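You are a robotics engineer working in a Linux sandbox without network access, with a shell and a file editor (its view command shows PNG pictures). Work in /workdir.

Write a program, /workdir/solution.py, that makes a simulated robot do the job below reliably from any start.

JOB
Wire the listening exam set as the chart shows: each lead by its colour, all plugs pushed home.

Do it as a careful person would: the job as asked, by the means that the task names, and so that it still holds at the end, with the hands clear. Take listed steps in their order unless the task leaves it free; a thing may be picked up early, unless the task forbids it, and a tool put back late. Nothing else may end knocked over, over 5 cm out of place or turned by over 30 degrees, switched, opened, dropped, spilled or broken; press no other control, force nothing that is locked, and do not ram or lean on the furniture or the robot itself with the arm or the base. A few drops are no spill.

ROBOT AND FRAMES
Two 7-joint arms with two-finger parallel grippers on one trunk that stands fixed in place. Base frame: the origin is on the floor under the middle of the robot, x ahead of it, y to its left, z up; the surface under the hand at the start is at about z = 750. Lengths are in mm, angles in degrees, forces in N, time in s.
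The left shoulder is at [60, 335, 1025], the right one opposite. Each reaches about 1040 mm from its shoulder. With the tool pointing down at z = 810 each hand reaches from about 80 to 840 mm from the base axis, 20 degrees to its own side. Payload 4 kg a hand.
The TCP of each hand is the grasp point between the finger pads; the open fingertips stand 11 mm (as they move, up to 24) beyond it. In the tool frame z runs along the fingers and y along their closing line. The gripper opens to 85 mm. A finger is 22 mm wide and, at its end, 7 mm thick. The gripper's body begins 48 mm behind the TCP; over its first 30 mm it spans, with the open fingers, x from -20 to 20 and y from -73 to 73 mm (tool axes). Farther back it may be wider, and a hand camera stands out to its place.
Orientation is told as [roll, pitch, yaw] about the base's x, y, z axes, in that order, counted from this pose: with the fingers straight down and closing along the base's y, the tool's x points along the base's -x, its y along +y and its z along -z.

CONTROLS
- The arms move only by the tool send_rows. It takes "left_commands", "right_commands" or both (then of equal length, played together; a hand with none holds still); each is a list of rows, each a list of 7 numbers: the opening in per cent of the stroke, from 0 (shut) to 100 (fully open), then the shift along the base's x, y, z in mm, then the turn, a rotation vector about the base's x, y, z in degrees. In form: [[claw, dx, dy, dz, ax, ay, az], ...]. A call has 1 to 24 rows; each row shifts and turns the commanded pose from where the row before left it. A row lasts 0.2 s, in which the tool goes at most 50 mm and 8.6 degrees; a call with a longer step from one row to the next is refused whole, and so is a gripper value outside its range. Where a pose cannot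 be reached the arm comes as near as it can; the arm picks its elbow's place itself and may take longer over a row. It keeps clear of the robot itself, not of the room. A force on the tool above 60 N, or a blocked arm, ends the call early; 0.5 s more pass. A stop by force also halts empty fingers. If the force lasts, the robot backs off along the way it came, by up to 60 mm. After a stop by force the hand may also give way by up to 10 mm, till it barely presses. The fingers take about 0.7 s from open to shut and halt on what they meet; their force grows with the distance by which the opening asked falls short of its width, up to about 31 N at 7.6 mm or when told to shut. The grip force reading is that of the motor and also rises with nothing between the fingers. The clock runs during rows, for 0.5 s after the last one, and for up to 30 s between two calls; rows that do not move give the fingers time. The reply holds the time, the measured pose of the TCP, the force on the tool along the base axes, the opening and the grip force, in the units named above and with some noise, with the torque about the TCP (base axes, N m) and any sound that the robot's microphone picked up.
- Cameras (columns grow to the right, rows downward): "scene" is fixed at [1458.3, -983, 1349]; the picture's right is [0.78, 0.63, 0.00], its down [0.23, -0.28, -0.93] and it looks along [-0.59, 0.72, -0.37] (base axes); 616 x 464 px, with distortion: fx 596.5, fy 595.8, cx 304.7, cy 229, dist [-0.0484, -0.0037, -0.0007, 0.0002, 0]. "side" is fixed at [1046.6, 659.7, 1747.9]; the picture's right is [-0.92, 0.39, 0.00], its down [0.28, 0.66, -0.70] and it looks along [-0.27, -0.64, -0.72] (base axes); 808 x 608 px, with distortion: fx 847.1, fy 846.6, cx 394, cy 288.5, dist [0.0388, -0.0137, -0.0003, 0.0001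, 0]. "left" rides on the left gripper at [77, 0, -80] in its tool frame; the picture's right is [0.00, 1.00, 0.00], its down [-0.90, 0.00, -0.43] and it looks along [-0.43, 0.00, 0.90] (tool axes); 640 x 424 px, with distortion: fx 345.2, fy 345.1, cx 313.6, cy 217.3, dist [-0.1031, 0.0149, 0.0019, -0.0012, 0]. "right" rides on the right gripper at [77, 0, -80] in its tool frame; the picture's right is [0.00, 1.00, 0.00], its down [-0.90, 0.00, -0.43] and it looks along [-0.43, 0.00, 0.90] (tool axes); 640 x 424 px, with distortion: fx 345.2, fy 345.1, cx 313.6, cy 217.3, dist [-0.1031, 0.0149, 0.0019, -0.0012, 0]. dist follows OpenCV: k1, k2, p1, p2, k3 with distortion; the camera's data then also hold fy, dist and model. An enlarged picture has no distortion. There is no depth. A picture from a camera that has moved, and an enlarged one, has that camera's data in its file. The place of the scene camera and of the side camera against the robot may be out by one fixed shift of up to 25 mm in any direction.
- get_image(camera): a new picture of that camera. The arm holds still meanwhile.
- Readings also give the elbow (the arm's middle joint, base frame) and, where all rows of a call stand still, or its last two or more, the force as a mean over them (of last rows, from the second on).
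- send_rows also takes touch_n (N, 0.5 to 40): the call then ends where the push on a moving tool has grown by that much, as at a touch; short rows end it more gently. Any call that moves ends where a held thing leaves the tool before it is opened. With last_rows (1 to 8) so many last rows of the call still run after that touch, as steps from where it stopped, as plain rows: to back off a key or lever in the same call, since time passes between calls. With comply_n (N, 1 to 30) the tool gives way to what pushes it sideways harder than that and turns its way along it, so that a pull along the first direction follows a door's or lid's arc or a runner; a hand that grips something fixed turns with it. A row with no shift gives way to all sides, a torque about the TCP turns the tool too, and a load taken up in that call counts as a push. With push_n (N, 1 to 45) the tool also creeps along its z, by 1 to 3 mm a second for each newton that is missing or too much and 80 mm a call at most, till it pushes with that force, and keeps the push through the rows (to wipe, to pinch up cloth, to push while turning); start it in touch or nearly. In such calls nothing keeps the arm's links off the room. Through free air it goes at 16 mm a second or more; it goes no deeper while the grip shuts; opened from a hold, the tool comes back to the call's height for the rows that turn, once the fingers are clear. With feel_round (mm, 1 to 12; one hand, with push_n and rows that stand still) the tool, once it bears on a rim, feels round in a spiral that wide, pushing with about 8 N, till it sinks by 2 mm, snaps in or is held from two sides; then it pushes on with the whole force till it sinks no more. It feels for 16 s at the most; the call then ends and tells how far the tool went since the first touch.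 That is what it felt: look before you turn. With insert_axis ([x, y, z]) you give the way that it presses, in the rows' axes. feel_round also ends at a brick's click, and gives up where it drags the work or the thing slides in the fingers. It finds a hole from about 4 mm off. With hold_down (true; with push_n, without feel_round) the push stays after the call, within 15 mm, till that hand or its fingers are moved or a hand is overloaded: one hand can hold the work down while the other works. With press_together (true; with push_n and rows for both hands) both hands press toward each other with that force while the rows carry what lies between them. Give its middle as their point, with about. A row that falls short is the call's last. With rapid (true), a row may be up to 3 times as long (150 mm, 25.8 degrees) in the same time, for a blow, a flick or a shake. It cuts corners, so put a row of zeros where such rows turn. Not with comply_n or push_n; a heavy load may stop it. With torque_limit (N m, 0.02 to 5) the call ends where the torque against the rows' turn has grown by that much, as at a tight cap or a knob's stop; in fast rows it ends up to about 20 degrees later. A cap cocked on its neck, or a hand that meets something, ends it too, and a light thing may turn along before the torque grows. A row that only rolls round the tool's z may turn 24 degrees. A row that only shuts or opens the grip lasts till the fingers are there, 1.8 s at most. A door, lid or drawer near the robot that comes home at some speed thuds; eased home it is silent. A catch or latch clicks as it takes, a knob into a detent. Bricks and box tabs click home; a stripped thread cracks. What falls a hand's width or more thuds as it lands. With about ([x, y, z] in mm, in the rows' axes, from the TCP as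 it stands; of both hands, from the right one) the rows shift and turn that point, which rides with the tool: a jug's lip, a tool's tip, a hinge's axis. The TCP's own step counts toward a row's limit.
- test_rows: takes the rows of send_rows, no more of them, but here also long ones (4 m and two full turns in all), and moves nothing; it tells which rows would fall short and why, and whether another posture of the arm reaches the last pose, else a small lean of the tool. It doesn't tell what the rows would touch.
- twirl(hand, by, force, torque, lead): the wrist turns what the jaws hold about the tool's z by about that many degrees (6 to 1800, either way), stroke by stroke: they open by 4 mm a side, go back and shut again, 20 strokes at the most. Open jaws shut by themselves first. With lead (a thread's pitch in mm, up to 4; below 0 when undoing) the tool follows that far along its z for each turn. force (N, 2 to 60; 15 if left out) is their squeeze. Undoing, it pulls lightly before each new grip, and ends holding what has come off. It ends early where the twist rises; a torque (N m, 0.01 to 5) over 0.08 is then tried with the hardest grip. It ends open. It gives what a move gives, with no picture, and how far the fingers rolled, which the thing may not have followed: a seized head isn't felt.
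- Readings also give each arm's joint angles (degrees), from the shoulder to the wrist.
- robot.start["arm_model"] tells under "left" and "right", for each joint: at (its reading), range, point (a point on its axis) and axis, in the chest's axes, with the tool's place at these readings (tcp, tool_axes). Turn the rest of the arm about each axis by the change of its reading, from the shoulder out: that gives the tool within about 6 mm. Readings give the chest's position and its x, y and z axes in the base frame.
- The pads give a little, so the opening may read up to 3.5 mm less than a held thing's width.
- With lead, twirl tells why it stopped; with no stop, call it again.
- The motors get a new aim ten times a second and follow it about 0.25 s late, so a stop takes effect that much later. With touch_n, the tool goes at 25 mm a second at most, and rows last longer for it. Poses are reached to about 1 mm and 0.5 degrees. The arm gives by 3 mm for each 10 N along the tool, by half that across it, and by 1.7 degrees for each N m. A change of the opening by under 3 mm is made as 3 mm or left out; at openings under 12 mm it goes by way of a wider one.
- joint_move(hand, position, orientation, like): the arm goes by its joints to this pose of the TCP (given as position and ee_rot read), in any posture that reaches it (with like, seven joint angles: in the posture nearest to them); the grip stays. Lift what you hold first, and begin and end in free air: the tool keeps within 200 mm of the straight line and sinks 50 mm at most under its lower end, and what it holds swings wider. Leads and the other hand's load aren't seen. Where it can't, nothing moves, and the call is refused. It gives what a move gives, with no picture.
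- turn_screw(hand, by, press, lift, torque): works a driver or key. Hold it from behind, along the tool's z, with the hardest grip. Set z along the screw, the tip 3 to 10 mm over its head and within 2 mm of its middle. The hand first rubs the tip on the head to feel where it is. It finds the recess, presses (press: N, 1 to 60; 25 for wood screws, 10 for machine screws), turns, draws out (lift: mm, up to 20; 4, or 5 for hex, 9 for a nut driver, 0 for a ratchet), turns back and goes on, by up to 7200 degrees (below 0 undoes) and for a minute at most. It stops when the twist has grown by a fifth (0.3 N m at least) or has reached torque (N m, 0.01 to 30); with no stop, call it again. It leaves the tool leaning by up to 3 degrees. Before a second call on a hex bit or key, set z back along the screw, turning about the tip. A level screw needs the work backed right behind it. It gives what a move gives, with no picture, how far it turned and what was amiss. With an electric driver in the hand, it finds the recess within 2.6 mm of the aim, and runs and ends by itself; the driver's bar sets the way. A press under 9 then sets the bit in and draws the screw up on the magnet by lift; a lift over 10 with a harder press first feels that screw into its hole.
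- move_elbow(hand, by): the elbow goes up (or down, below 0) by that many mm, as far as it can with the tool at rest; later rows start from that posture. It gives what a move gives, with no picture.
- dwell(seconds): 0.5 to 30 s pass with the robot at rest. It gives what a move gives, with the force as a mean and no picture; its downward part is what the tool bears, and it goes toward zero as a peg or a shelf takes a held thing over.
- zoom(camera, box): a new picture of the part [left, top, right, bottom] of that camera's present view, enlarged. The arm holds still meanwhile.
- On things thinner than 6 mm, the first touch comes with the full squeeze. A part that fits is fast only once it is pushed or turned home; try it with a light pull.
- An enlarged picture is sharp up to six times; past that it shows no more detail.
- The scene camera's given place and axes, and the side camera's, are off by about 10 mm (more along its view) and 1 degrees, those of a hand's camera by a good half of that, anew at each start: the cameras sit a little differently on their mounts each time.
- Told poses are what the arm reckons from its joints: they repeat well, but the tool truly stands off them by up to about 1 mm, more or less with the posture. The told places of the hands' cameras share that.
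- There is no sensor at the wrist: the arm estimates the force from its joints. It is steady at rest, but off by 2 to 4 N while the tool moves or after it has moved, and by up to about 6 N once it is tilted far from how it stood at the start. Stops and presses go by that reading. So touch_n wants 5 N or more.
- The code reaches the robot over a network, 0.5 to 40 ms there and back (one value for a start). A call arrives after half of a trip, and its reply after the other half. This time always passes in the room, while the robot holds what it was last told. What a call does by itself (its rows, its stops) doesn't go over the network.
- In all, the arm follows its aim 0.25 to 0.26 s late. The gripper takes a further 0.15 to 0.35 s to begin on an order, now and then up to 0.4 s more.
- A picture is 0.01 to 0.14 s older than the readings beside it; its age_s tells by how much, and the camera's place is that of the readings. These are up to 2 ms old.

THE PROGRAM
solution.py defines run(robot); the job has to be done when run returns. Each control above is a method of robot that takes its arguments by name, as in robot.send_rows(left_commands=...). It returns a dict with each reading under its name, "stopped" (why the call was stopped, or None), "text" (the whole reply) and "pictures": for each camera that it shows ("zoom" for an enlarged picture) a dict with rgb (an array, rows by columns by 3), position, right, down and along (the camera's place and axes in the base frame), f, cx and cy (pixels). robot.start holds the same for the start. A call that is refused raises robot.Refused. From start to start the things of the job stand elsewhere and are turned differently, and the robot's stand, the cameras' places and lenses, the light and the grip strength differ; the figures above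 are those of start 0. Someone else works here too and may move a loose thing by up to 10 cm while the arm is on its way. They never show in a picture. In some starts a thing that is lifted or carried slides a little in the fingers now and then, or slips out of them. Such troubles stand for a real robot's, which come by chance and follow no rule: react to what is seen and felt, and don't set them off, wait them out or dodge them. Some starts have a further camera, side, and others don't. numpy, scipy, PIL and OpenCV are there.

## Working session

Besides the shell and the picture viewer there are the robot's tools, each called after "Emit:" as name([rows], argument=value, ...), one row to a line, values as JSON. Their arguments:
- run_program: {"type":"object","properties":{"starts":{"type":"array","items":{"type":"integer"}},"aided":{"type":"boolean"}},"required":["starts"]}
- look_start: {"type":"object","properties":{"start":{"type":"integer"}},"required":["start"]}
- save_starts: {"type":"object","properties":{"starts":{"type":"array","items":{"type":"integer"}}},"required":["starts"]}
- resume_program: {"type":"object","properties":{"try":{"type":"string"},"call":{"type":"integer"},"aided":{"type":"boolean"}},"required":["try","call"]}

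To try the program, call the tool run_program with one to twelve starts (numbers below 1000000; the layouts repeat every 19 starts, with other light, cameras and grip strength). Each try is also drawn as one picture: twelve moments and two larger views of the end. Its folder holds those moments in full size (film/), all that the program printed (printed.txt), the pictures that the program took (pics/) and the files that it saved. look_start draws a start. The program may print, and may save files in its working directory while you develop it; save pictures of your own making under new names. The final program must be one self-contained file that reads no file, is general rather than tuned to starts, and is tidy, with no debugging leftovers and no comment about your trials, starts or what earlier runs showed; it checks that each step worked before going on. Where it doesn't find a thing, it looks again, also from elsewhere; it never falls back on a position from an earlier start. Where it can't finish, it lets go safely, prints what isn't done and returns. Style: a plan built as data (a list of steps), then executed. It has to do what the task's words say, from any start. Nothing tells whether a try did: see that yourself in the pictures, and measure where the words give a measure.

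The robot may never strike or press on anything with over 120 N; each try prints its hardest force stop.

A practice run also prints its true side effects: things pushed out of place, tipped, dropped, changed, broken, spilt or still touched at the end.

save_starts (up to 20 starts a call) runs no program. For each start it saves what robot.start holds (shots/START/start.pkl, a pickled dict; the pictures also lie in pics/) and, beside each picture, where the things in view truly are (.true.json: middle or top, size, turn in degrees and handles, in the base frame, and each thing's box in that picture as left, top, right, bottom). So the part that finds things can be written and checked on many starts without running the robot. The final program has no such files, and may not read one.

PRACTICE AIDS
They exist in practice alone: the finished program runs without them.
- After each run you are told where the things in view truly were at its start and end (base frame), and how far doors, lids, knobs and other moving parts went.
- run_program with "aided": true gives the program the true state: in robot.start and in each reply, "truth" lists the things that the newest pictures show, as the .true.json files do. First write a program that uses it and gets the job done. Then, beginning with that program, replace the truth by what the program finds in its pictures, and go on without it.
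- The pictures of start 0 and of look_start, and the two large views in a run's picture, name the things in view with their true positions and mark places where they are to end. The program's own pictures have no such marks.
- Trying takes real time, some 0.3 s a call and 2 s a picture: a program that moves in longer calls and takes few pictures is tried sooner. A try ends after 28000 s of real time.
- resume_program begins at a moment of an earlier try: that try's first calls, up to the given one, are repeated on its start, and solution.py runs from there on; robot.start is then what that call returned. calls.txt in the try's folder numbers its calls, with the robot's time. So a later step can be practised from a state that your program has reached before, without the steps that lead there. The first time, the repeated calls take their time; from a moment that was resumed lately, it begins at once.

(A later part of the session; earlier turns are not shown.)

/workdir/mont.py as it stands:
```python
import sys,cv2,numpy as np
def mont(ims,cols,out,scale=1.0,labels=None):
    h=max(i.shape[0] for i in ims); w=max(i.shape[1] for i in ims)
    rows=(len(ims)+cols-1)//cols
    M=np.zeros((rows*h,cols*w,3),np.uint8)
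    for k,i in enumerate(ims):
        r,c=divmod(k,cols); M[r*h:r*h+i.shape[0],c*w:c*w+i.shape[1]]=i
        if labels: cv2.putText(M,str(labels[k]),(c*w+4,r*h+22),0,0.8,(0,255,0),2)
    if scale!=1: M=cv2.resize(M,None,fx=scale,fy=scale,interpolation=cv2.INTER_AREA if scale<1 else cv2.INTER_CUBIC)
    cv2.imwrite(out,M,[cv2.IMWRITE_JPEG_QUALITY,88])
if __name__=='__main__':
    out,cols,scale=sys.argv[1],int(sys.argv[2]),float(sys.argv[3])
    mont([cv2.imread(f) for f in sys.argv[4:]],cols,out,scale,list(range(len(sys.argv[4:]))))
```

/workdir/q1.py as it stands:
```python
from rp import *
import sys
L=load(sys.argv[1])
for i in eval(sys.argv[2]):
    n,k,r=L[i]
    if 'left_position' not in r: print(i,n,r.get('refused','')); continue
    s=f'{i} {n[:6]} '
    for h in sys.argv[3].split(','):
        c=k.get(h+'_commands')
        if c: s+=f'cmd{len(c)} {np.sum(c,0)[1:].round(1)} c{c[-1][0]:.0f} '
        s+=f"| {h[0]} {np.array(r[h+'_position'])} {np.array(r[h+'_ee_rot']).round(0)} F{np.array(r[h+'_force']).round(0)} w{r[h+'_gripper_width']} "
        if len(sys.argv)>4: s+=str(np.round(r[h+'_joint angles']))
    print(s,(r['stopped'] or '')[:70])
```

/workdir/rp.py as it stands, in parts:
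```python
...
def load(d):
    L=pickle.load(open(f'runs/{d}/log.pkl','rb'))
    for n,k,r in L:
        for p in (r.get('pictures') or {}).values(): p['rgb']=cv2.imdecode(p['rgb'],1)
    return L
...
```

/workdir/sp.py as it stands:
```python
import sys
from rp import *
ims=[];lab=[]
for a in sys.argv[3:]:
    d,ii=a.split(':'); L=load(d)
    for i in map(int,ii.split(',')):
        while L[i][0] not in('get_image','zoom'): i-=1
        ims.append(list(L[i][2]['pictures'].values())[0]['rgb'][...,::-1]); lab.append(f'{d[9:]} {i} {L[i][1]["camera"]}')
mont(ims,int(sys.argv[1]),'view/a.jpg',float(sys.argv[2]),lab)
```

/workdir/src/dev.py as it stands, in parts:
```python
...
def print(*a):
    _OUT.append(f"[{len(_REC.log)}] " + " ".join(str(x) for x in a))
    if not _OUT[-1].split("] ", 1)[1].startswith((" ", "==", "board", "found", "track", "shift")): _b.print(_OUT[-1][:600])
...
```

```bash
cd /workdir && for s in 39 42 43 44; do echo "#### $s"; grep " push [01] \|== push" runs/015_start$s/dbg.txt | sed 's/== push home at //' | awk '/^\[[0-9]*\] [A-Z]/{n=$1" "$2" "$3;next}{m=0; for(i=1;i<=NF;i++){split($i,a,":"); if(a[2]+0>m)m=a[2]+0; if($i~/:/)c++}; printf "%s snap%s w%s max%d n%d last %s | ", n,$3,$4,m,c,$NF; c=0}'; echo; done; cut -c1-420 runs/015_start39/dbg.txt | awk -F'[][]' '$2>340 && $2<550'
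```

```text
#### 39
[100] AMPLIFIER 1 snap1 w9.4 max18 n16 last 15:14 | [132] DESK A snap1 w10.5 max21 n18 last 18:15 | [250] AMPLIFIER 5 snap1 w9.4 max16 n17 last 18:15 | [283] DESK E snap1 w10.1 max14 n14 last 18:13 | [380] AMPLIFIER 3 snap0 w9.4 max31 n50 last 5:27 | [449] AMPLIFIER 3 snap0 w10.5 max30 n50 last 5:28 | [516] AMPLIFIER 3 snap0 w10.1 max3 n17 last 31:0 | [549] DESK C snap1 w10.1 max14 n12 last 15:14 | [641] PLAYER OUT snap1 w9.4 max12 n12 last 15:11 | [669] AMPLIFIER IN snap1 w7.4 max19 n17 last 17:13 | [770] AMPLIFIER 4 snap1 w9.4 max22 n25 last 24:18 | [811] DESK D snap1 w10.1 max21 n18 last 16:15 | [915] AMPLIFIER 2 snap1 w10.1 max22 n23 last 23:17 | [954] DESK B snap1 w9.4 max23 n24 last 22:17 | 
#### 42
[100] AMPLIFIER 1 snap1 w9.2 max19 n17 last 17:16 | [133] DESK A snap1 w10.4 max12 n11 last 14:12 | [244] AMPLIFIER 5 snap1 w9.5 max13 n16 last 22:12 | [276] DESK E snap1 w10.0 max14 n12 last 16:11 | [372] AMPLIFIER 3 snap0 w9.5 max30 n50 last 6:28 | [441] AMPLIFIER 3 snap1 w9.5 max20 n23 last 23:20 | [478] DESK C snap1 w10.0 max18 n15 last 16:15 | [575] PLAYER OUT snap1 w9.2 max19 n17 last 14:18 | [609] AMPLIFIER IN snap1 w8.3 max22 n21 last 17:19 | [712] AMPLIFIER 4 snap1 w9.2 max21 n22 last 17:20 | [750] DESK D snap1 w10.0 max14 n13 last 16:14 | [862] AMPLIFIER 2 snap1 w9.2 max19 n15 last 16:14 | [893] DESK B snap1 w8.3 max18 n16 last 16:14 | 
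#### 43
[99] AMPLIFIER 1 snap1 w9.2 max11 n13 last 17:11 | [128] DESK A snap1 w8.4 max12 n12 last 16:10 | [239] AMPLIFIER 5 snap1 w9.2 max15 n15 last 19:12 | [270] DESK E snap1 w10.4 max14 n13 last 16:13 | [366] AMPLIFIER 3 snap1 w9.2 max19 n19 last 22:15 | [401] DESK C snap1 w10.1 max15 n13 last 15:15 | [498] PLAYER OUT snap1 w9.2 max10 n12 last 16:9 | [526] AMPLIFIER IN snap1 w10.1 max21 n20 last 18:17 | [629] AMPLIFIER 4 snap1 w9.2 max23 n24 last 22:19 | [669] DESK D snap1 w10.1 max11 n12 last 16:10 | [780] AMPLIFIER 2 snap1 w9.5 max22 n22 last 18:18 | [818] DESK B snap1 w9.5 max19 n17 last 17:16 | 
#### 44
[100] AMPLIFIER 1 snap0 w9.2 max5 n28 last 31:2 | [152] DESK A snap1 w9.9 max14 n14 last 17:13 | [264] AMPLIFIER 5 snap1 w9.9 max15 n16 last 19:15 | [296] DESK E snap1 w10.6 max16 n18 last 24:16 | [396] AMPLIFIER 3 snap0 w9.6 max30 n50 last 5:27 | [465] AMPLIFIER 3 snap0 w8.9 max30 n50 last 5:29 | [532] AMPLIFIER 3 snap0 w9.6 max30 n50 last 5:28 | [599] DESK C snap1 w9.9 max10 n13 last 17:10 | [692] PLAYER OUT snap1 w9.6 max19 n15 last 15:14 | [723] AMPLIFIER IN snap1 w8.9 max15 n14 last 18:11 | [819] AMPLIFIER 4 snap1 w9.2 max21 n20 last 17:18 | [855] DESK D snap1 w7.6 max21 n18 last 16:16 | [956] AMPLIFIER 2 snap1 w9.6 max18 n16 last 18:13 | [988] DESK B snap1 w9.9 max28 n30 last 23:23 | 
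[351]  slide -3:0 -1:-1 1:0 3:0 5:-0 7:1 7:6 12:1 12:6 12:8 12:13
[354]  plugged AMPLIFIER 3 [16.6 -0.1  1.2] 0.2 3.9 0.5
[360]  held left [-22.2   0.6  20.3] -1.3 0.6 14.0
[363]  socket DESK C True [0.2 0.6 0. ]
[377]  slide -3:0 -1:1 1:1 3:-0 6:1 8:-1 10:-1 11:-0 12:2 13:4 14:6 16:8 18:8
[380]  plugged DESK C [12.9  0.9 -1.2] 0.4 1.6 0.6
[380] == push home at AMPLIFIER 3 393.6
[386]  plugged AMPLIFIER 3 [24.7  0.3 -4.1] 0.9 6.1 0.7
[442]  push 0 9.4 [-16.4   5.6  39.2] 0:0 1:-1 4:1 4:4 4:5 5:9 4:10 4:14 5:18 5:18 4:18 5:18 5:21 5:23 5:20 5:21 5:23 5:23 5:24 5:21 5:25 5:26 5:26 5:27 5:26 5:26 5:31 5:30 5:29 5:26 5:28 5:27 5:29 5:27 5:27 5:27 5:29 5:28 5:28 5:28 5:28 5:28 5:25 5:28 5:29 5:28 5:28 5:28 5:28 5:27
[447]  plugged AMPLIFIER 3 [18.7  1.2 -8. ] 1.9 -6.2 0.5
[447] push home at AMPLIFIER 3: the plug in AMPLIFIER 3 did not snap home
[449] == push home at AMPLIFIER 3 452.2
[453]  plugged AMPLIFIER 3 [24.8  1.5 -3.8] 3.4 6.0 0.7
[509]  push 0 10.5 [-17.3   5.1  38.8] 0:0 2:-0 4:1 5:4 5:7 5:8 5:12 5:14 5:16 5:18 5:19 5:19 5:21 5:21 5:19 5:22 5:22 5:23 5:24 5:24 5:25 5:26 5:28 5:25 5:27 5:28 5:27 5:29 5:28 5:27 5:29 5:28 5:28 5:26 5:30 5:29 5:27 5:26 5:29 5:29 5:28 5:27 5:27 5:29 5:29 5:27 5:28 5:27 5:29 5:28
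[514]  plugged AMPLIFIER 3 [13.9 -4.7 -5.5] 3.2 -14.5 0.5
[514] push home at AMPLIFIER 3: the plug in AMPLIFIER 3 did not snap home
[516] == push home at AMPLIFIER 3 507.0
[520]  plugged AMPLIFIER 3 [7.2 4.2 0.2] 7.6 -1.3 0.5
[542]  push 0 10.1 [-16.3   4.5  39.7] 0:0 1:-1 4:1 5:1 7:2 8:2 10:3 13:-0 15:-1 17:-1 19:-1 21:1 24:-1 25:-1 27:0 29:-0 31:0
[547]  plugged AMPLIFIER 3 [-0.8 -1.1 -0.8] 7.5 -0.3 0.5
[547] push home at AMPLIFIER 3: the plug in AMPLIFIER 3 did not snap home
[549] == push home at DESK C 538.8
```

```bash
cd /workdir && cut -c1-420 runs/015_start44/dbg.txt | awk -F'[][]' '($2>70 && $2<152) || ($2>370 && $2<465)'
```

```text
[72]  slide -3:0 -1:0 2:0 3:0 5:2 7:2 10:1 12:1 13:3 13:5 16:4
[75]  plugged DESK A [13.2  1.  -1.4] 0.5 1.1 0.6
[81]  held left [-25.1   0.9  20.3] -6.3 0.7 13.5
[84]  socket AMPLIFIER 1 True [0.5 0.  0. ]
[97]  slide -3:0 -0:-1 1:-1 4:-1 6:-1 8:-2 8:1 12:1 12:5 12:9 12:12 12:15
[100]  plugged AMPLIFIER 1 [20.8 -1.6 -2.8] -3.9 8.1 0.7
[100] == push home at AMPLIFIER 1 129.5
[106]  plugged AMPLIFIER 1 [20.9 -1.5 -2.4] -3.5 6.9 0.7
[139]  push 0 9.2 [ 4.1 -1.9  4.2] 0:0 -22:5 -18:1 -17:1 -15:1 -13:2 -10:2 -9:1 -7:2 -5:1 -3:2 -1:1 2:2 4:2 5:2 7:2 9:2 11:2 13:1 15:1 17:1 20:0 21:2 23:1 26:2 28:1 29:2 31:2
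[144]  plugged AMPLIFIER 1 [1.7 1.6 0.1] 3.9 -1.4 0.4
[144] push home at AMPLIFIER 1: the plug in AMPLIFIER 1 did not snap home
[146] == push home at AMPLIFIER 1 172.4
[150]  plugged AMPLIFIER 1 [ 5.4 -0.5  1.3] 1.1 -1.8 0.3
[150] push home at AMPLIFIER 1: the plug did not stay in AMPLIFIER 1
[373]  plugged AMPLIFIER 3 [18.9 -1.6 -2.4] -4.3 6.0 0.7
[379]  held left [-23.2   0.7  20.4] -1.2 0.7 13.5
[382]  socket DESK C True [-1.2 -0.3  0. ]
[393]  slide -3:0 -1:-0 2:-1 4:-1 6:-1 8:-1 10:-1 11:-0 14:1 16:2
[396]  plugged DESK C [13.4 -0.1 -1.4] -0.2 1.5 0.6
[396] == push home at AMPLIFIER 3 420.4
[402]  plugged AMPLIFIER 3 [23.8 -1.4 -2.6] -2.7 2.4 0.7
[458]  push 0 9.6 [-18.6   1.5  38.5] 0:0 2:0 4:1 4:4 5:7 5:9 5:12 5:14 5:17 5:19 5:19 5:20 5:19 5:19 5:21 5:18 5:20 5:23 5:24 5:24 5:24 5:25 5:28 5:27 5:26 5:28 5:28 5:30 5:26 5:28 5:29 5:29 5:26 5:30 5:27 5:29 5:29 5:27 5:28 5:28 5:29 5:27 5:27 5:28 5:29 5:27 5:27 5:29 5:29 5:27
[463]  plugged AMPLIFIER 3 [21.1 -0.8 -6.9] 1.8 -7.3 0.5
[463] push home at AMPLIFIER 3: the plug in AMPLIFIER 3 did not snap home
```

```bash
cd /workdir && python q1.py 015_start44 "range(104,113)" left,right | cut -c1-330; for s in 39 42 43 44; do echo "## $s"; grep -B3 " slide" runs/015_start$s/dbg.txt | grep -v "^--" | awk '/ held/{h=$0} / socket/{s=$0} / slide/{ sub(/.* held /,"",h); sub(/.* socket /,"",s); n=NF; printf "%s %s | %s | %s %s %s %s %s\n",$1,h,s,$(n-4),$(n-3),$(n-2),$(n-1),$n}'; done
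```

```text
104 dwell | l [560.7  86.5 874.3] [ 15.  -0. 180.] F[ 2. -2.  1.] w21.4 | r [622.7 -79.1 834.6] [  0.  -0. 180.] F[ 1.  1. -0.] w21.4  
105 zoom 
106 send_r | l [560.7  86.5 874.4] [ 15.  -0. 180.] F[ 2. -2.  1.] w21.4 cmd4 [ 20.5  -4.2 -31.6  -0.   -0.2   0.1] c25 | r [643.2 -83.9 802.2] [  0.  -0. 180.] F[ 2.  1. -0.] w21.4  
107 send_r | l [560.6  86.5 874.3] [ 15.  -0. 180.] F[ 2. -2.  1.] w21.4 cmd1 [0. 0. 0. 0. 0. 0.] c11 | r [643.1 -83.5 803. ] [ -0.   0. 180.] F[-0.  1. -0.] w9.2  
108 dwell | l [560.7  86.5 874.3] [ 15.  -0. 180.] F[ 2. -2.  2.] w21.4 | r [643.1 -83.4 802.9] [ -0.   0. 180.] F[-0.  1. -0.] w9.2  
109 send_r cmd4 [  0.9 -80.3 -21.1   0.1  -0.2   0.1] c0 | l [562.5   6.1 852.9] [ 15.   0. 180.] F[ 2. -0.  2.] w0.0 | r [643.  -83.4 803. ] [ -0.   0. 180.] F[-0.  1. -0.] w9.2  
110 send_r cmd2 [  0.   0. -12.   0.   0.   0.] c0 | l [561.7   6.2 841.4] [ 15.   0. 180.] F[ 1. -2.  2.] w0.0 | r [643.1 -83.4 803. ] [ -0.   0. 180.] F[-0.  1. -0.] w9.2  
111 send_r cmd4 [0. 0. 0. 0. 0. 0.] c0 | l [564.6   7.3 839.4] [ 15.   0. 180.] F[-10.   2.  32.] w0.0 | r [642.7 -83.3 803.5] [ -0.   0. 180.] F[-0.  1. -0.] w9.2  
112 send_r | l [570.4   7.2 839.3] [ 16.   0. 180.] F[ 3. -3.  3.] w0.0 cmd1 [-2. -0.  0.  0.  0.  0.] c11 | r [664.5 -50.4 821.9] [ -4.   4. 180.] F[ 5. -2. -4.] w9.2  stopped in row 1 (left hand): the force on the tool passed its limit a
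## 39
[73] right [-22.9   0.5  21.8] -2.1 0.7 14.0 | DESK A True [-0.1 -1.2  0. ] | 12:1 13:3 13:6 14:7 17:7
[97] left [-22.3   0.4  19.5] -1.5 0.7 14.0 | AMPLIFIER 1 True [-0.   0.1  0. ] | 10:-0 11:1 12:4 13:6 17:3
[223] right [-23.1   0.5  20.1] -2.9 0.7 14.0 | AMPLIFIER 5 True [ 0.4 -0.5  0. ] | 11:3 12:5 13:6 15:7 17:7
[247] left [-22.3   0.8  20.6] -0.7 0.6 13.7 | DESK E True [0.3 0.1 0. ] | 9:-2 11:1 13:4 16:5 17:4
[351] right [-23.7   0.7  23. ] 1.9 0.7 13.7 | AMPLIFIER 3 True [ 0.3 -0.2  0. ] | 7:6 12:1 12:6 12:8 12:13
[377] left [-22.2   0.6  20.3] -1.3 0.6 14.0 | DESK C True [0.2 0.6 0. ] | 12:2 13:4 14:6 16:8 18:8
[613] right [-20.9   0.4  19.4] 0.1 0.6 14.0 | PLAYER OUT True [-0.1 -0.7  0. ] | 9:2 11:4 13:4 15:4 17:5
[638] left [-22.4   0.5  20. ] -0.0 0.7 14.0 | AMPLIFIER IN True [-0.5  0.4  0. ] | 11:2 11:3 12:7 16:6 18:5
[741] right [-23.7   0.6  21.2] -4.7 0.7 14.0 | AMPLIFIER 4 True [-0.6 -0.5  0. ] | 12:2 12:6 12:10 12:12 14:14
[767] left [-22.7   0.5  20. ] -0.9 0.7 14.0 | DESK D True [-2.7  0.4  0. ] | 12:5 13:8 13:10 15:11 19:11
[885] right [-23.2   0.5  21.7] -2.5 0.7 14.0 | DESK B True [-0.4 -0.3  0. ] | 12:4 12:6 14:8 16:8 19:7
[912] left [-22.9   0.6  21.1] -0.8 0.8 13.7 | AMPLIFIER 2 True [-2.1  0.2  0. ] | 11:3 12:7 12:9 13:12 14:16
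## 42
[72] right [-20.1   0.5  17.9] 0.6 0.7 13.6 | DESK A True [0.1 0.2 0. ] | 10:2 11:4 13:4 16:3 17:4
[97] left [-21.2   0.5  18.9] -1.4 0.7 13.9 | AMPLIFIER 1 True [-0.  -0.4  0. ] | 10:3 11:5 12:8 14:6 16:7
[217] right [-23.6  -0.1  21. ] -3.7 0.7 13.9 | AMPLIFIER 5 True [0.  0.2 0. ] | 12:1 13:3 13:6 14:9 15:12
[241] left [-22.4   0.   21.2] -0.7 0.6 13.6 | DESK E True [-1.9 -0.7  0. ] | 10:1 12:3 13:4 16:3 18:3
[344] right [-23.5  -0.1  22.7] 2.2 0.7 13.6 | AMPLIFIER 3 True [-0.1  0.   0. ] | 11:4 11:9 11:12 11:15 14:14
[369] left [-22.9   0.4  20.5] -1.5 0.7 13.6 | DESK C True [-4. -1.  0.] | 11:1 11:3 13:5 15:4 17:4
[547] right [-21.1   0.4  18.2] -0.5 0.6 13.9 | PLAYER OUT True [0.1 0.4 0. ] | 10:0 11:3 12:5 14:5 16:5
[572] left [-21.8   0.4  19.2] -0.8 0.7 13.6 | AMPLIFIER IN True [-0.5 -0.3  0. ] | 10:4 11:7 12:8 12:11 17:7
[685] right [-22.2  -0.1  19.7] -0.9 0.7 13.6 | AMPLIFIER 4 True [0.1 0.1 0. ] | 11:3 12:5 12:9 13:10 16:9
[709] left [-21.4   0.2  20.7] -1.3 0.7 13.6 | DESK D True [-0.4 -0.9  0. ] | 10:1 11:2 12:4 15:4 17:4
[834] right [-20.4   0.3  17.9] -0.2 0.6 13.9 | DESK B True [-0.6  0.1  0. ] | 10:3 10:5 11:7 14:5 17:6
[859] left [-22.1   0.5  19. ] -2.5 0.8 13.9 | AMPLIFIER 2 True [-0.1 -0.3  0. ] | 11:3 12:5 14:6 16:6 18:6
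## 43
[72] right [-22.7  -0.   21.7] -1.9 0.7 14.0 | DESK A True [-0.5 -0.5  0. ] | 10:1 11:2 13:4 15:4 17:4
[96] left [-21.6   0.2  19.6] -1.3 0.7 14.0 | AMPLIFIER 1 True [-0.3 -0.3  0. ] | 10:0 11:3 13:4 15:4 17:4
[212] right [-22.1  -0.1  20.7] -1.9 0.8 14.0 | AMPLIFIER 5 True [ 0.  -0.2  0. ] | 10:1 11:3 12:5 14:4 16:4
[236] left [-21.5  -0.1  19.7] -0.4 0.6 14.0 | DESK E True [-0.7 -0.1  0. ] | 10:-1 11:2 14:2 15:3 17:3
[339] right [-21.4   0.   20.5] 4.9 0.7 13.7 | AMPLIFIER 3 True [ 0.  -0.3  0. ] | 12:2 12:4 13:6 14:9 14:13
[363] left [-22.5   0.3  20.2] -1.4 0.7 14.0 | DESK C True [-0.4 -0.1  0. ] | 10:-1 12:1 12:3 15:3 17:2
[468] right [-20.8  -0.1  19. ] -0.5 0.6 13.7 | PLAYER OUT True [-0.4 -0.4  0. ] | 10:1 11:2 12:4 15:3 18:2
[495] left [-22.3   0.2  19.3] 0.1 0.7 14.0 | AMPLIFIER IN True [-0.4 -0.1  0. ] | 10:3 11:5 11:7 12:10 17:5
[601] right [-22.3  -0.1  20.6] -1.3 0.7 14.0 | AMPLIFIER 4 True [-0.  -0.2  0. ] | 11:4 12:6 13:8 13:12 14:13
[626] left [-22.2   0.1  20.1] -1.1 0.7 14.0 | DESK D True [-0.4  0.   0. ] | 8:-0 10:-0 12:1 14:3 16:3
[752] right [-22.3   0.2  20.7] -0.3 0.6 14.0 | DESK B True [ 0.1 -0.4  0. ] | 10:3 11:4 12:6 14:6 17:6
[777] left [-22.    0.3  20.5] 0.1 0.8 14.0 | AMPLIFIER 2 True [ 0.1 -0.2  0. ] | 11:3 12:5 12:7 14:8 17:7
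## 44
[72] right [-23.4   0.5  20.8] -1.7 0.7 13.9 | DESK A True [-0.6  0.3  0. ] | 10:1 12:1 13:3 13:5 16:4
[97] left [-25.1   0.9  20.3] -6.3 0.7 13.5 | AMPLIFIER 1 True [0.5 0.  0. ] | 12:1 12:5 12:9 12:12 12:15
[237] right [-22.6   0.7  27.5] 13.8 0.7 13.9 | AMPLIFIER 5 True [-0.2 -0.1  0. ] | 9:1 12:4 13:5 13:8 13:12
[261] left [-23.7   0.8  19.4] -3.9 0.6 13.5 | DESK E True [-0.1 -0.1  0. ] | 10:2 12:3 13:5 13:7 14:12
[370] right [-23.1   0.6  22.2] 2.5 0.7 13.5 | AMPLIFIER 3 True [-0.1  0.1  0. ] | 11:2 11:7 11:10 11:15 12:15
[393] left [-23.2   0.7  20.4] -1.2 0.7 13.5 | DESK C True [-1.2 -0.3  0. ] | 8:-1 10:-1 11:-0 14:1 16:2
[665] right [-21.9   0.8  21.2] -0.4 0.6 13.9 | PLAYER OUT True [0.  0.2 0. ] | 11:4 12:6 12:8 15:5 18:6
[689] left [-21.8   0.8  19.7] -0.3 0.7 13.9 | AMPLIFIER IN True [-0.  -0.3  0. ] | 10:2 11:4 12:6 13:8 17:4
[792] right [-22.9   0.4  21. ] -2.1 0.7 13.9 | AMPLIFIER 4 True [-0.4 -0.2  0. ] | 12:2 13:3 13:6 14:10 18:6
[816] left [-21.8   0.7  18.9] -0.5 0.6 13.5 | DESK D True [-0.  -0.3  0. ] | 10:-0 11:3 12:5 14:4 17:5
[927] right [-23.5   0.5  22.3] -3.3 0.7 13.9 | DESK B True [-0.  -0.1  0. ] | 10:2 12:3 12:5 13:9 14:13
[953] left [-22.5   0.7  20.2] -0.8 0.7 13.5 | AMPLIFIER 2 True [-0.  -0.3  0. ] | 10:0 11:3 12:5 12:6 16:4
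```

```bash
cd /workdir && python - <<'E'
from rp import *
L=pickle.load(open('runs/015_start44/log.pkl','rb'))
for i in (111,112):
    r=L[i][2]; print(i,r['clock'],r['stopped'],r['left_joint angles'],r['right_joint angles'],r['left_elbow'],r['right_elbow']); print(r['text'][:900] if i==112 else '')
    print([(t['name'],t['centre']) for t in r.get('truth',[]) if 'red' in t['name']])
for s in (39,42,43,44):
    L=pickle.load(open(f'runs/015_start{s}/log.pkl','rb')); o=[]
    for i,(n,k,r) in enumerate(L):
        if k.get('hold_down'):
            h='left' if 'left_commands' in k else 'right'
            o.append(f"{h[0]}{r[h+'_force'][2]:.0f}/{max(L[j][2][h+'_force'][2] for j in range(i+1,i+10) if 'left_force' in L[j][2]):.0f}")
    print(s,*o)
E
cat runs/015_start44/printed.txt | head; python sp.py 3 0.6 015_start44:99,105,143
```

```text
111 143.8 None [20.7, 46.5, -8.6, 78.8, -10.1, 48.7, -19.6] [22.8, 56.7, 0.3, 60.5, -0.6, 62.6, -22.5] [347.0, 228.0, 1315.1] [386.1, -198.9, 1255.9]

[('red lead', [679.0, -233.0, 774.0]), ('red plug', [598.0, -379.0, 791.0]), ('red plug', [604.0, -80.0, 789.0])]
112 144.9 stopped in row 1 (left hand): the force on the tool passed its limit at 78 N (the readings are from after the stop); the commanded pose is now the measured one [20.2, 46.7, -8.8, 78.3, -10.2, 48.7, -19.1] [23.8, 56.2, -0.3, 57.9, -1.6, 60.4, -23.5] [349.1, 230.1, 1314.0] [382.0, -194.0, 1258.7]
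clock: 144.9
left_position: [570.4, 7.2, 839.3]
left_ee_rot: [15.7, 0.3, 179.6]
left_force: [2.9, -3.1, 3.4]
left_wrist_torque: [0.35, 0.4, -0.2]
left_gripper_width: 0.0
left_grip_force: 0.1
left_joint angles: [20.2, 46.7, -8.8, 78.3, -10.2, 48.7, -19.1]
left_elbow: [349.1, 230.1, 1314.0]
right_position: [664.5, -50.4, 821.9]
right_ee_rot: [-3.8, 4.2, 179.7]
right_force: [4.6, -2.0, -4.0]
right_wrist_torque: [0.25, 0.65, 0.2]
right_gripper_width: 9.2
right_grip_force: 0.2
right_joint angles: [23.8, 56.2, -0.3, 57.9, -1.6, 60.4, -23.5]
right_elbow: [382.0, -194.0, 1258.7]
right joints allow a turn about the tool's z of: [170.0, -220.0]
chest position: [0.6, -0.4, 1024.7]
chest axes: [[1.0, -0.0002, -0.0004], [0.0002, 1.0, 0.0002], [0.0004, -0.0002, 1.0]]
stops so far: 1, the hardest at 78 N
stopped in row 1 (left hand): the force on the tool passed its limit at 78 N (the readings are from
[('red lead', [691.0, -231.0, 766.0]), ('red plug', [596.0, -381.0, 790.0]), ('red plug', [744.0, -31.0, 763.0])]
39 l28/40 l19/31 l33/40 r27/37 l34/40 l35/38 l33/39 r32/38 l28/39 l25/43 l34/38 r31/37 l32/38 l20/35
42 l27/37 l19/32 l30/36 r25/37 l32/36 l31/36 r31/37 l22/36 l24/36 l32/37 r30/38 l29/37 l18/33
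43 l32/37 l23/36 l35/39 r23/37 l35/37 r26/37 l31/37 l34/39 l35/38 r25/37 l34/39 l25/38
44 l32/4 l23/37 l36/40 r23/39 l35/38 l34/39 l36/39 r30/37 l31/38 l30/37 l36/39 r25/40 l34/40 l27/37
[144] push home at AMPLIFIER 1: the plug in AMPLIFIER 1 did not snap home
[150] push home at AMPLIFIER 1: the plug did not stay in AMPLIFIER 1
[463] push home at AMPLIFIER 3: the plug in AMPLIFIER 3 did not snap home
[530] push home at AMPLIFIER 3: the plug in AMPLIFIER 3 did not snap home
[597] push home at AMPLIFIER 3: the plug in AMPLIFIER 3 did not snap home
[1037] not done: {'AMPLIFIER 1', 'AMPLIFIER 3'}
```

View /workdir/view/a.jpg

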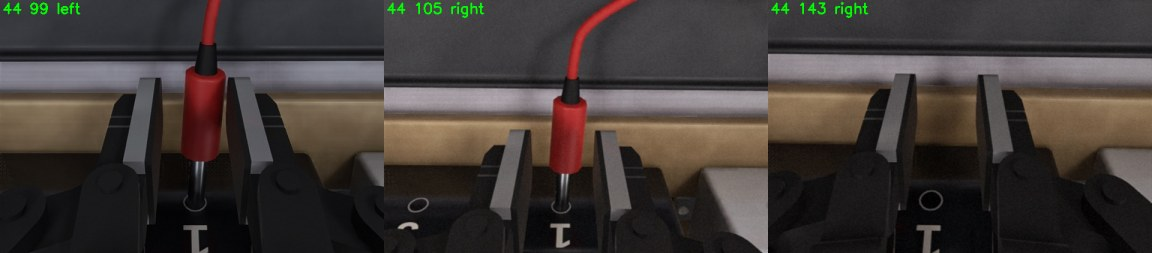

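```bash
cd /workdir; wc -l src/*.py; cat src/a_base.py
```

```text
  217 src/a_base.py
  190 src/b_board.py
  174 src/c_plug.py
  576 src/d_job.py
   31 src/dev.py
   34 src/x_push.py
   21 src/x_survey.py
 1243 total
"""Wires the listening exam set as its chart shows.

The hand cameras are calibrated on the row of sockets. Each lead is then carried by its two
plugs, each plug is set into its socket by eye, and is pushed home from behind while the other
hand holds the board down. Lengths are in mm, angles in degrees, forces in N.
"""
from contextlib import suppress
from dataclasses import dataclass, field, replace

import cv2
import numpy as np
from scipy.optimize import least_squares
from scipy.spatial.transform import Rotation

# The chart: the colour of each lead and the two sockets that it joins.
CHART = {
    "grey": ("PLAYER OUT", "AMPLIFIER IN"),
    "red": ("AMPLIFIER 1", "DESK A"),
    "yellow": ("AMPLIFIER 2", "DESK B"),
    "green": ("AMPLIFIER 3", "DESK C"),
    "blue": ("AMPLIFIER 4", "DESK D"),
    "white": ("AMPLIFIER 5", "DESK E"),
}

# The make of the set. Places along its board count from the board's middle.
SOCKETS = {
    "DESK A": -330, "DESK B": -250, "PLAYER OUT": -125, "AMPLIFIER IN": -60,
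    "AMPLIFIER 1": -28, "AMPLIFIER 2": 4, "AMPLIFIER 3": 36, "AMPLIFIER 4": 68,
    "AMPLIFIER 5": 100, "DESK C": 170, "DESK D": 250, "DESK E": 330,
}
BOX_TOPS = [(-340, -320), (-260, -240), (-175, -120), (-62, 102), (160, 180), (240, 260), (320, 340)]
GYRATION = 210.0
TABLE = 750.0
SOCKET_HEIGHT = TABLE + 41
BOX_HEIGHT = TABLE + 66
LYING_HEIGHT = TABLE + 11
PIN, BARREL, BOOT = 30.0, 30.0, 10.0
LOOP_LENGTH = 310.0                      # of a plugged cable, seen from above
PIN_RADIUS, BARREL_RADIUS = 3.0, 7.05

# The robot.
HANDS = ("left", "right")
OTHER = {"left": "right", "right": "left"}
SIDE = {"left": 1, "right": -1}
SHOULDER = {"left": np.array([60.0, 335, 1025]), "right": np.array([60.0, -335, 1025])}
WRIST_TO_TCP, WRIST_REACH, FINGERTIP = 309.5, 729.0, 24.0
CAMERA_ON_TOOL = np.array([77.0, 0, -80])
ELBOW_UP = [10, 40, 0, 65, 0, 75, -10]
LEANS = np.arange(-35, 35.5, 0.5)
UP = np.array([0.0, 0, 1])


class Trouble(Exception):
    """A step did not work out."""


def heading(yaw):
    return np.array([np.cos(np.radians(yaw)), np.sin(np.radians(yaw)), 0.0])


def bearing(vector):
    return np.degrees(np.arctan2(vector[1], vector[0]))


def wrap(angle):
    return (angle + 180) % 360 - 180


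def unit(vectors):
    return vectors / np.linalg.norm(vectors, axis=-1, keepdims=True)


def length(vector):
    return float(np.linalg.norm(vector))


# ---------------------------------------------------------------------------------- the arms

@dataclass
class Pose:
    """A pose of the TCP: turned by yaw about the upright, then leant by a rotation vector."""
    at: np.ndarray
    yaw: float
    lean: np.ndarray = field(default_factory=lambda: np.zeros(3))

    @property
    def turn(self):
        return Rotation.from_rotvec(self.lean, degrees=True) * Rotation.from_euler("z", self.yaw, degrees=True)

    @property
    def axes(self):
        return self.turn.as_matrix() * [-1, 1, -1]

    def shifted(self, shift):
        return replace(self, at=self.at + shift)

    def backed(self, distance):
        return self.shifted(-distance * self.axes[:, 2])

    def toward(self, other, share):
        return Pose(self.at + (other.at - self.at) * share, self.yaw + (other.yaw - self.yaw) * share,
                    self.lean + (other.lean - self.lean) * share)


def pose_over(hand, point, yaw, depth=0.0, rolls=LEANS, pitches=LEANS[::2]):
    """The pose with the point that deep beyond the TCP, leant just enough to be in reach."""
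    roll, pitch = (grid.reshape(-1, 1) for grid in np.meshgrid(rolls, pitches))
    leans = (Rotation.from_rotvec(roll * heading(yaw), degrees=True)
             * Rotation.from_rotvec(pitch * heading(yaw + 90), degrees=True))
    wrists = point + (depth + WRIST_TO_TCP) * leans.apply(UP)
    in_reach = np.linalg.norm(wrists - SHOULDER[hand], axis=1) <= WRIST_REACH
    if not in_reach.any():
        raise Trouble(f"the {hand} hand cannot reach {np.round(point)}")
    least = np.argmin(np.where(in_reach, (abs(roll) + 1.5 * abs(pitch)).ravel(), np.inf))
    return Pose(np.array(point, float), yaw, leans[least].as_rotvec(degrees=True)).backed(depth)


def lean_needed(hand, point, yaw):
    try:
        return length(pose_over(hand, point, yaw, FINGERTIP).lean)
    except Trouble:
        return np.inf


class Arms:
    """Moves both arms and keeps their latest readings."""

    def __init__(self, robot):
        self.robot = robot
        self.readings = robot.start
        self.claw = {hand: 100 for hand in HANDS}
        self.yaw = {hand: 0.0 for hand in HANDS}
        self.camera_error = {hand: np.zeros(6) for hand in HANDS}
        self.snaps = 0
        self.settled = False

    def note(self, reply):
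        self.readings, self.settled = reply, False
        self.snaps += "snap" in reply["text"]

    def pose(self, hand):
        turn = Rotation.from_euler("xyz", self.readings[f"{hand}_ee_rot"], degrees=True)
        lean = Rotation.align_vectors([turn.apply(UP)], [UP])[0]
        yaw = (lean.inv() * turn).as_rotvec(degrees=True)[2]
        return Pose(np.array(self.readings[f"{hand}_position"], float),
                    self.yaw[hand] + wrap(yaw - self.yaw[hand]), lean.as_rotvec(degrees=True))

    def force(self, hand):
        return np.array(self.readings[f"{hand}_force"], float)

    def width(self, hand):
        return self.readings[f"{hand}_gripper_width"]

    def send(self, rows, **options):
        commands = {f"{hand}_commands": [[float(x) for x in (self.claw[hand], *row)] for row in rows[hand]]
                    for hand in rows}
        self.note(self.robot.send_rows(**commands, **options))

    def nudge(self, hand, shift, rows=1, **options):
        self.send({hand: [[*(np.asarray(shift) / rows), 0, 0, 0]] * rows}, **options)

    def grip(self, **claws):
        self.claw.update(claws)
        self.send({hand: [[0] * 6] for hand in claws})
        self.settle()

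    def travel(self, goals, step):
        starts = {hand: self.pose(hand) for hand in goals}
        count = int(np.ceil(max(
            max(length(goals[hand].at - start.at) / step, 0.5,
                (abs(goals[hand].yaw - start.yaw) + length(goals[hand].lean - start.lean)) / 8)
            for hand, start in starts.items())))
        ways = {hand: [starts[hand].toward(goals[hand], i / count) for i in range(count + 1)] for hand in goals}
        for first in range(0, count, 24):
            legs = {hand: way[first:first + 25] for hand, way in ways.items()}
            self.send({hand: [[*(b.at - a.at), *(b.turn * a.turn.inv()).as_rotvec(degrees=True)]
                              for a, b in zip(leg, leg[1:])] for hand, leg in legs.items()})
            self.yaw.update({hand: (leg[0].yaw + leg[-1].yaw) / 2 for hand, leg in legs.items()})
            self.yaw.update({hand: self.pose(hand).yaw for hand in goals})
            stopped = self.readings["stopped"]
            if stopped and "left the tool" in stopped:
                return
            if stopped:
                raise Trouble(f"a move was stopped: {stopped}")

    def miss(self, hand, goal):
        pose = self.pose(hand)
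        return max(length(pose.at - goal.at), np.degrees((pose.turn * goal.turn.inv()).magnitude()))

    def move(self, step=40, within=3.0, **goals):
        """Moves straight to the goals and checks that the hands got there."""
        for _ in range(3 if goals else 0):
            self.travel(goals, step)
            if all(self.miss(hand, goal) <= within for hand, goal in goals.items()):
                return
        if any(self.miss(hand, goal) > within + 3 for hand, goal in goals.items()):
            raise Trouble("a hand fell short of its goal")

    def unwind(self, hand, goal):
        """Goes by the joints to a pose in free air, ending with the elbow up and the wrist in mid range."""
        orientation = goal.turn.as_euler("xyz", degrees=True)
        self.note(self.robot.joint_move(hand=hand, position=goal.at.tolist(),
                                        orientation=orientation.tolist(), like=ELBOW_UP))
        self.yaw[hand] = goal.yaw

    def settle(self):
        if not self.settled:
            self.note(self.robot.dwell(seconds=0.5))
            self.settled = True

    def look(self, hand, box=None):
        self.settle()
        reply = self.robot.zoom(camera=hand, box=box) if box else self.robot.get_image(camera=hand)
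        pose = self.pose(hand)
        picture = {**reply["pictures"]["zoom" if box else hand], "position": pose.at + pose.axes @ CAMERA_ON_TOOL}
        return View(hand, picture, self.camera_error)
```

```bash
cd /workdir; cat src/b_board.py
```

```text
# ----------------------------------------------------------------------- pictures and the board

class View:
    """A hand camera's picture; its place is corrected by the latest calibration."""

    def __init__(self, hand, picture, camera_error):
        self.hand, self.picture, self.camera_error = hand, picture, camera_error
        self.rgb = np.asarray(picture["rgb"], np.float32)

    def frame(self, error=None):
        """The camera's place and, as rows, its right, down and along."""
        error = self.camera_error[self.hand] if error is None else error
        axes = np.array([self.picture[key] for key in ("right", "down", "along")], float)
        turn = cv2.Rodrigues(np.radians(error[3:]))[0]
        return np.array(self.picture["position"], float) + error[:3] @ axes, turn.T @ axes

    @property
    def eye(self):
        return self.frame()[0]

    def local(self, points):
        eye, axes = self.frame()
        return (points - eye) @ axes.T

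    def pixel_size(self, point):
        return abs(self.local(point)[2]) / self.picture["f"]

    def project(self, points):
        local, picture = self.local(points), self.picture
        depth = np.maximum(local[..., 2], 1e-3)
        x, y = np.clip(local[..., 0] / depth, -1.5, 1.5), np.clip(local[..., 1] / depth, -1.5, 1.5)
        k1, k2, p1, p2 = picture.get("dist", (0, 0, 0, 0))[:4]
        r2 = x * x + y * y
        gain = 1 + k1 * r2 + k2 * r2 * r2
        return np.stack([
            (x * gain + 2 * p1 * x * y + p2 * (r2 + 2 * x * x)) * picture["f"] + picture["cx"],
            (y * gain + 2 * p2 * x * y + p1 * (r2 + 2 * y * y)) * picture.get("fy", picture["f"]) + picture["cy"],
        ], -1).astype(np.float32)

    def shows(self, points, margin=2):
        pixels = self.project(points)
        return ((pixels > margin) & (pixels < np.array(self.rgb.shape[1::-1]) - 1 - margin)).all(-1)

    def sample(self, points):
        """The colours at a two-dimensional grid of points."""
        return cv2.remap(self.rgb, self.project(points), None, cv2.INTER_LINEAR, borderMode=cv2.BORDER_REPLICATE)

    def at_height(self, point, height):
        """Where the line of sight to a point meets that height."""
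        ray = point - self.eye
        return self.eye + ray * (height - self.eye[2]) / ray[2]


@dataclass
class Board:
    """The board with the boxes: the middle of its row of sockets, and the way that they face."""
    middle: np.ndarray
    yaw: float

    @property
    def out(self):
        return heading(self.yaw)

    @property
    def side(self):
        return heading(self.yaw + 90)

    def point(self, along, out=0.0, up=0.0):
        return self.middle + along * self.side + out * self.out + up * UP

    def socket(self, name):
        return self.point(SOCKETS[name])

    def along_of(self, point):
        return (point - self.middle) @ self.side

    def out_of(self, point):
        return (point - self.middle) @ self.out

    def shoved(self, along, distance):
        """The board after that place on it has moved outward by a distance."""
        middle = distance / (1 + (along / GYRATION) ** 2)
        return Board(self.middle + middle * self.out, self.yaw - np.degrees(middle * along / GYRATION ** 2))


def socket_likeness(view, centre, yaw, half_width, half_height, ring, scale):
    """How much each point of an upright patch looks like a socket: a dark hole or, on black, a light ring."""
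    rim = int(7 * scale)
    across, down = np.meshgrid(np.arange(-int(half_width * scale) - rim, int(half_width * scale) + rim + 1),
                               np.arange(-int(half_height * scale) - rim, int(half_height * scale) + rim + 1))
    points = centre + (across[..., None] * heading(yaw + 90) - down[..., None] * UP) / scale
    radius = np.hypot(*np.mgrid[-rim:rim + 1, -rim:rim + 1]) / scale
    shape = np.clip(0.5 + (0.4 - abs(radius - 4.35) if ring else radius - 4.1) * scale, 0, 1)
    blur = max(0.7 * view.pixel_size(centre), 0.25) * scale
    slant = max(abs(unit(view.eye - centre) @ heading(yaw)), 0.3)
    pattern = cv2.GaussianBlur(shape.astype(np.float32), (0, 0), blur, sigmaY=blur / slant)
    likeness = cv2.matchTemplate(view.sample(points).mean(2), pattern, cv2.TM_CCOEFF_NORMED)
    points = points[rim:-rim, rim:-rim]
    return likeness * view.shows(points, 6), points


def sight_socket(view, board, name, play):
    """The point on the boxes' fronts where the picture shows this socket's rim, or None."""
    centre = board.socket(name)
    if not view.shows(centre, -10) or unit(view.eye - centre) @ board.out < 0.3:
        return None
    angles = np.linspace(0, 2 * np.pi, 24, endpoint=False)[:, None]
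    spokes = np.cos(angles) * board.side + np.sin(angles) * UP
    span = max(0.9, 2.2 * view.pixel_size(centre))
    for reach in (play, 0.8):
        steps = np.linspace(-reach, reach, 17 if reach < 1 else int(5 * reach) + 1)
        tried = (centre + steps[:, None, None] * board.side + steps[:, None] * UP).reshape(-1, 1, 3)
        hole, rim, around = (view.sample(tried + (4.35 + shift) * spokes).mean(2) for shift in (-span, 0, span))
        step = rim - (np.maximum(hole, around) if name.startswith("AMPLIFIER") else hole)
        contrast = step / (rim + hole + 10)
        scores = (np.tanh(contrast / (0.1 if name.startswith("AMPLIFIER") else 0.25)) * view.shows(tried + 4.35 * spokes)).mean(1)
        centre = tried[scores.argmax(), 0]
    return centre if scores.max() > 0.45 else None


def search_board(views):
    """Finds the row of sockets anywhere in the pictures, or returns None."""
    marks = []
    for view in views:
        for distance in np.arange(60.0, 400, 25):
            centre = np.array([view.eye[0] - distance, view.eye[1], SOCKET_HEIGHT])
            for ring in (False, True):
                likeness, points = socket_likeness(view, centre, 0, 380, 22, ring, 2)
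                peaks = (likeness == cv2.dilate(likeness, np.ones((15, 15)))) & (likeness > (0.55 if ring else 0.75))
                marks += [(*view.at_height(point, SOCKET_HEIGHT)[:2], ring, score)
                          for point, score in zip(points[peaks], likeness[peaks])]
    if not marks:
        return None
    marks = np.array(marks)
    places = np.array(list(SOCKETS.values()))
    alike = marks[:, 2] == np.array([[name.startswith("AMPLIFIER")] for name in SOCKETS])
    best, board = 3.5, None
    for yaw in np.arange(-25, 25.1, 0.5):
        middles = marks[:, :2] - places[:, None, None] * heading(yaw + 90)[:2]
        tried = middles[alike & (marks[:, 2] == 0)]
        gaps = np.linalg.norm(middles - tried[:, None, None], axis=-1)
        scores = (np.exp(-(gaps / 12) ** 2) * alike * marks[:, 3]).max(2).sum(1)
        if len(scores) and scores.max() > best:
            best, board = scores.max(), Board(np.append(tried[scores.argmax()], SOCKET_HEIGHT), yaw)
    return board


def sightings(views, board, names, play):
    """The sockets that the pictures show: (view, name, line of sight in the camera's axes)."""
    found = [(view, name, sight_socket(view, board, name, play)) for view in views for name in names]
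    return [(view, name, unit(view.local(point))) for view, name, point in found if point is not None]


def sighting_errors(seen, board, camera_error=None):
    errors = []
    for view, name, ray in seen:
        eye, axes = view.frame(camera_error)
        errors.append(np.cross(axes @ (board.socket(name) - eye), ray))
    return np.array(errors).reshape(-1, 3)


def calibrate(views, board):
    """Fits one camera's mounting error and the board's place to the sockets in its pictures."""
    def residuals(x):
        priors = [(x[2] - SOCKET_HEIGHT) * 0.5, *(x[4:] * np.repeat([0.06, 0.5], 3))]
        return np.append(sighting_errors(seen, Board(x[:3], x[3]), x[4:]), priors)

    hand, camera_error = views[0].hand, views[0].camera_error
    for play in (15, 8, 3):
        seen = sightings(views, board, SOCKETS, play)
        guess = [*board.middle, board.yaw, *camera_error[hand]]
        fit = least_squares(residuals, guess, loss="cauchy", f_scale=play / 6).x
        board, camera_error[hand] = Board(fit[:3], fit[3]), fit[4:]
    if np.sum(np.linalg.norm(sighting_errors(seen, board), axis=1) < 1) < 12:
        raise Trouble(f"the {hand} camera saw too few sockets")
    return board


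def track_board(views, board, names, play):
    """The board's place after a small shift, from the free sockets that the pictures show."""
    def shifted(x):
        return Board(board.middle + [x[0], x[1], 0], board.yaw + x[2])

    seen = sightings(views, board, names, play)
    fit = least_squares(lambda x: np.append(sighting_errors(seen, shifted(x)), x * [0.05, 0.05, 0.3]),
                        np.zeros(3), loss="soft_l1").x
    errors = np.linalg.norm(sighting_errors(seen, shifted(fit)), axis=1)
    return shifted(fit), {name for (_, name, _), error in zip(seen, errors) if error < 2.5}
```

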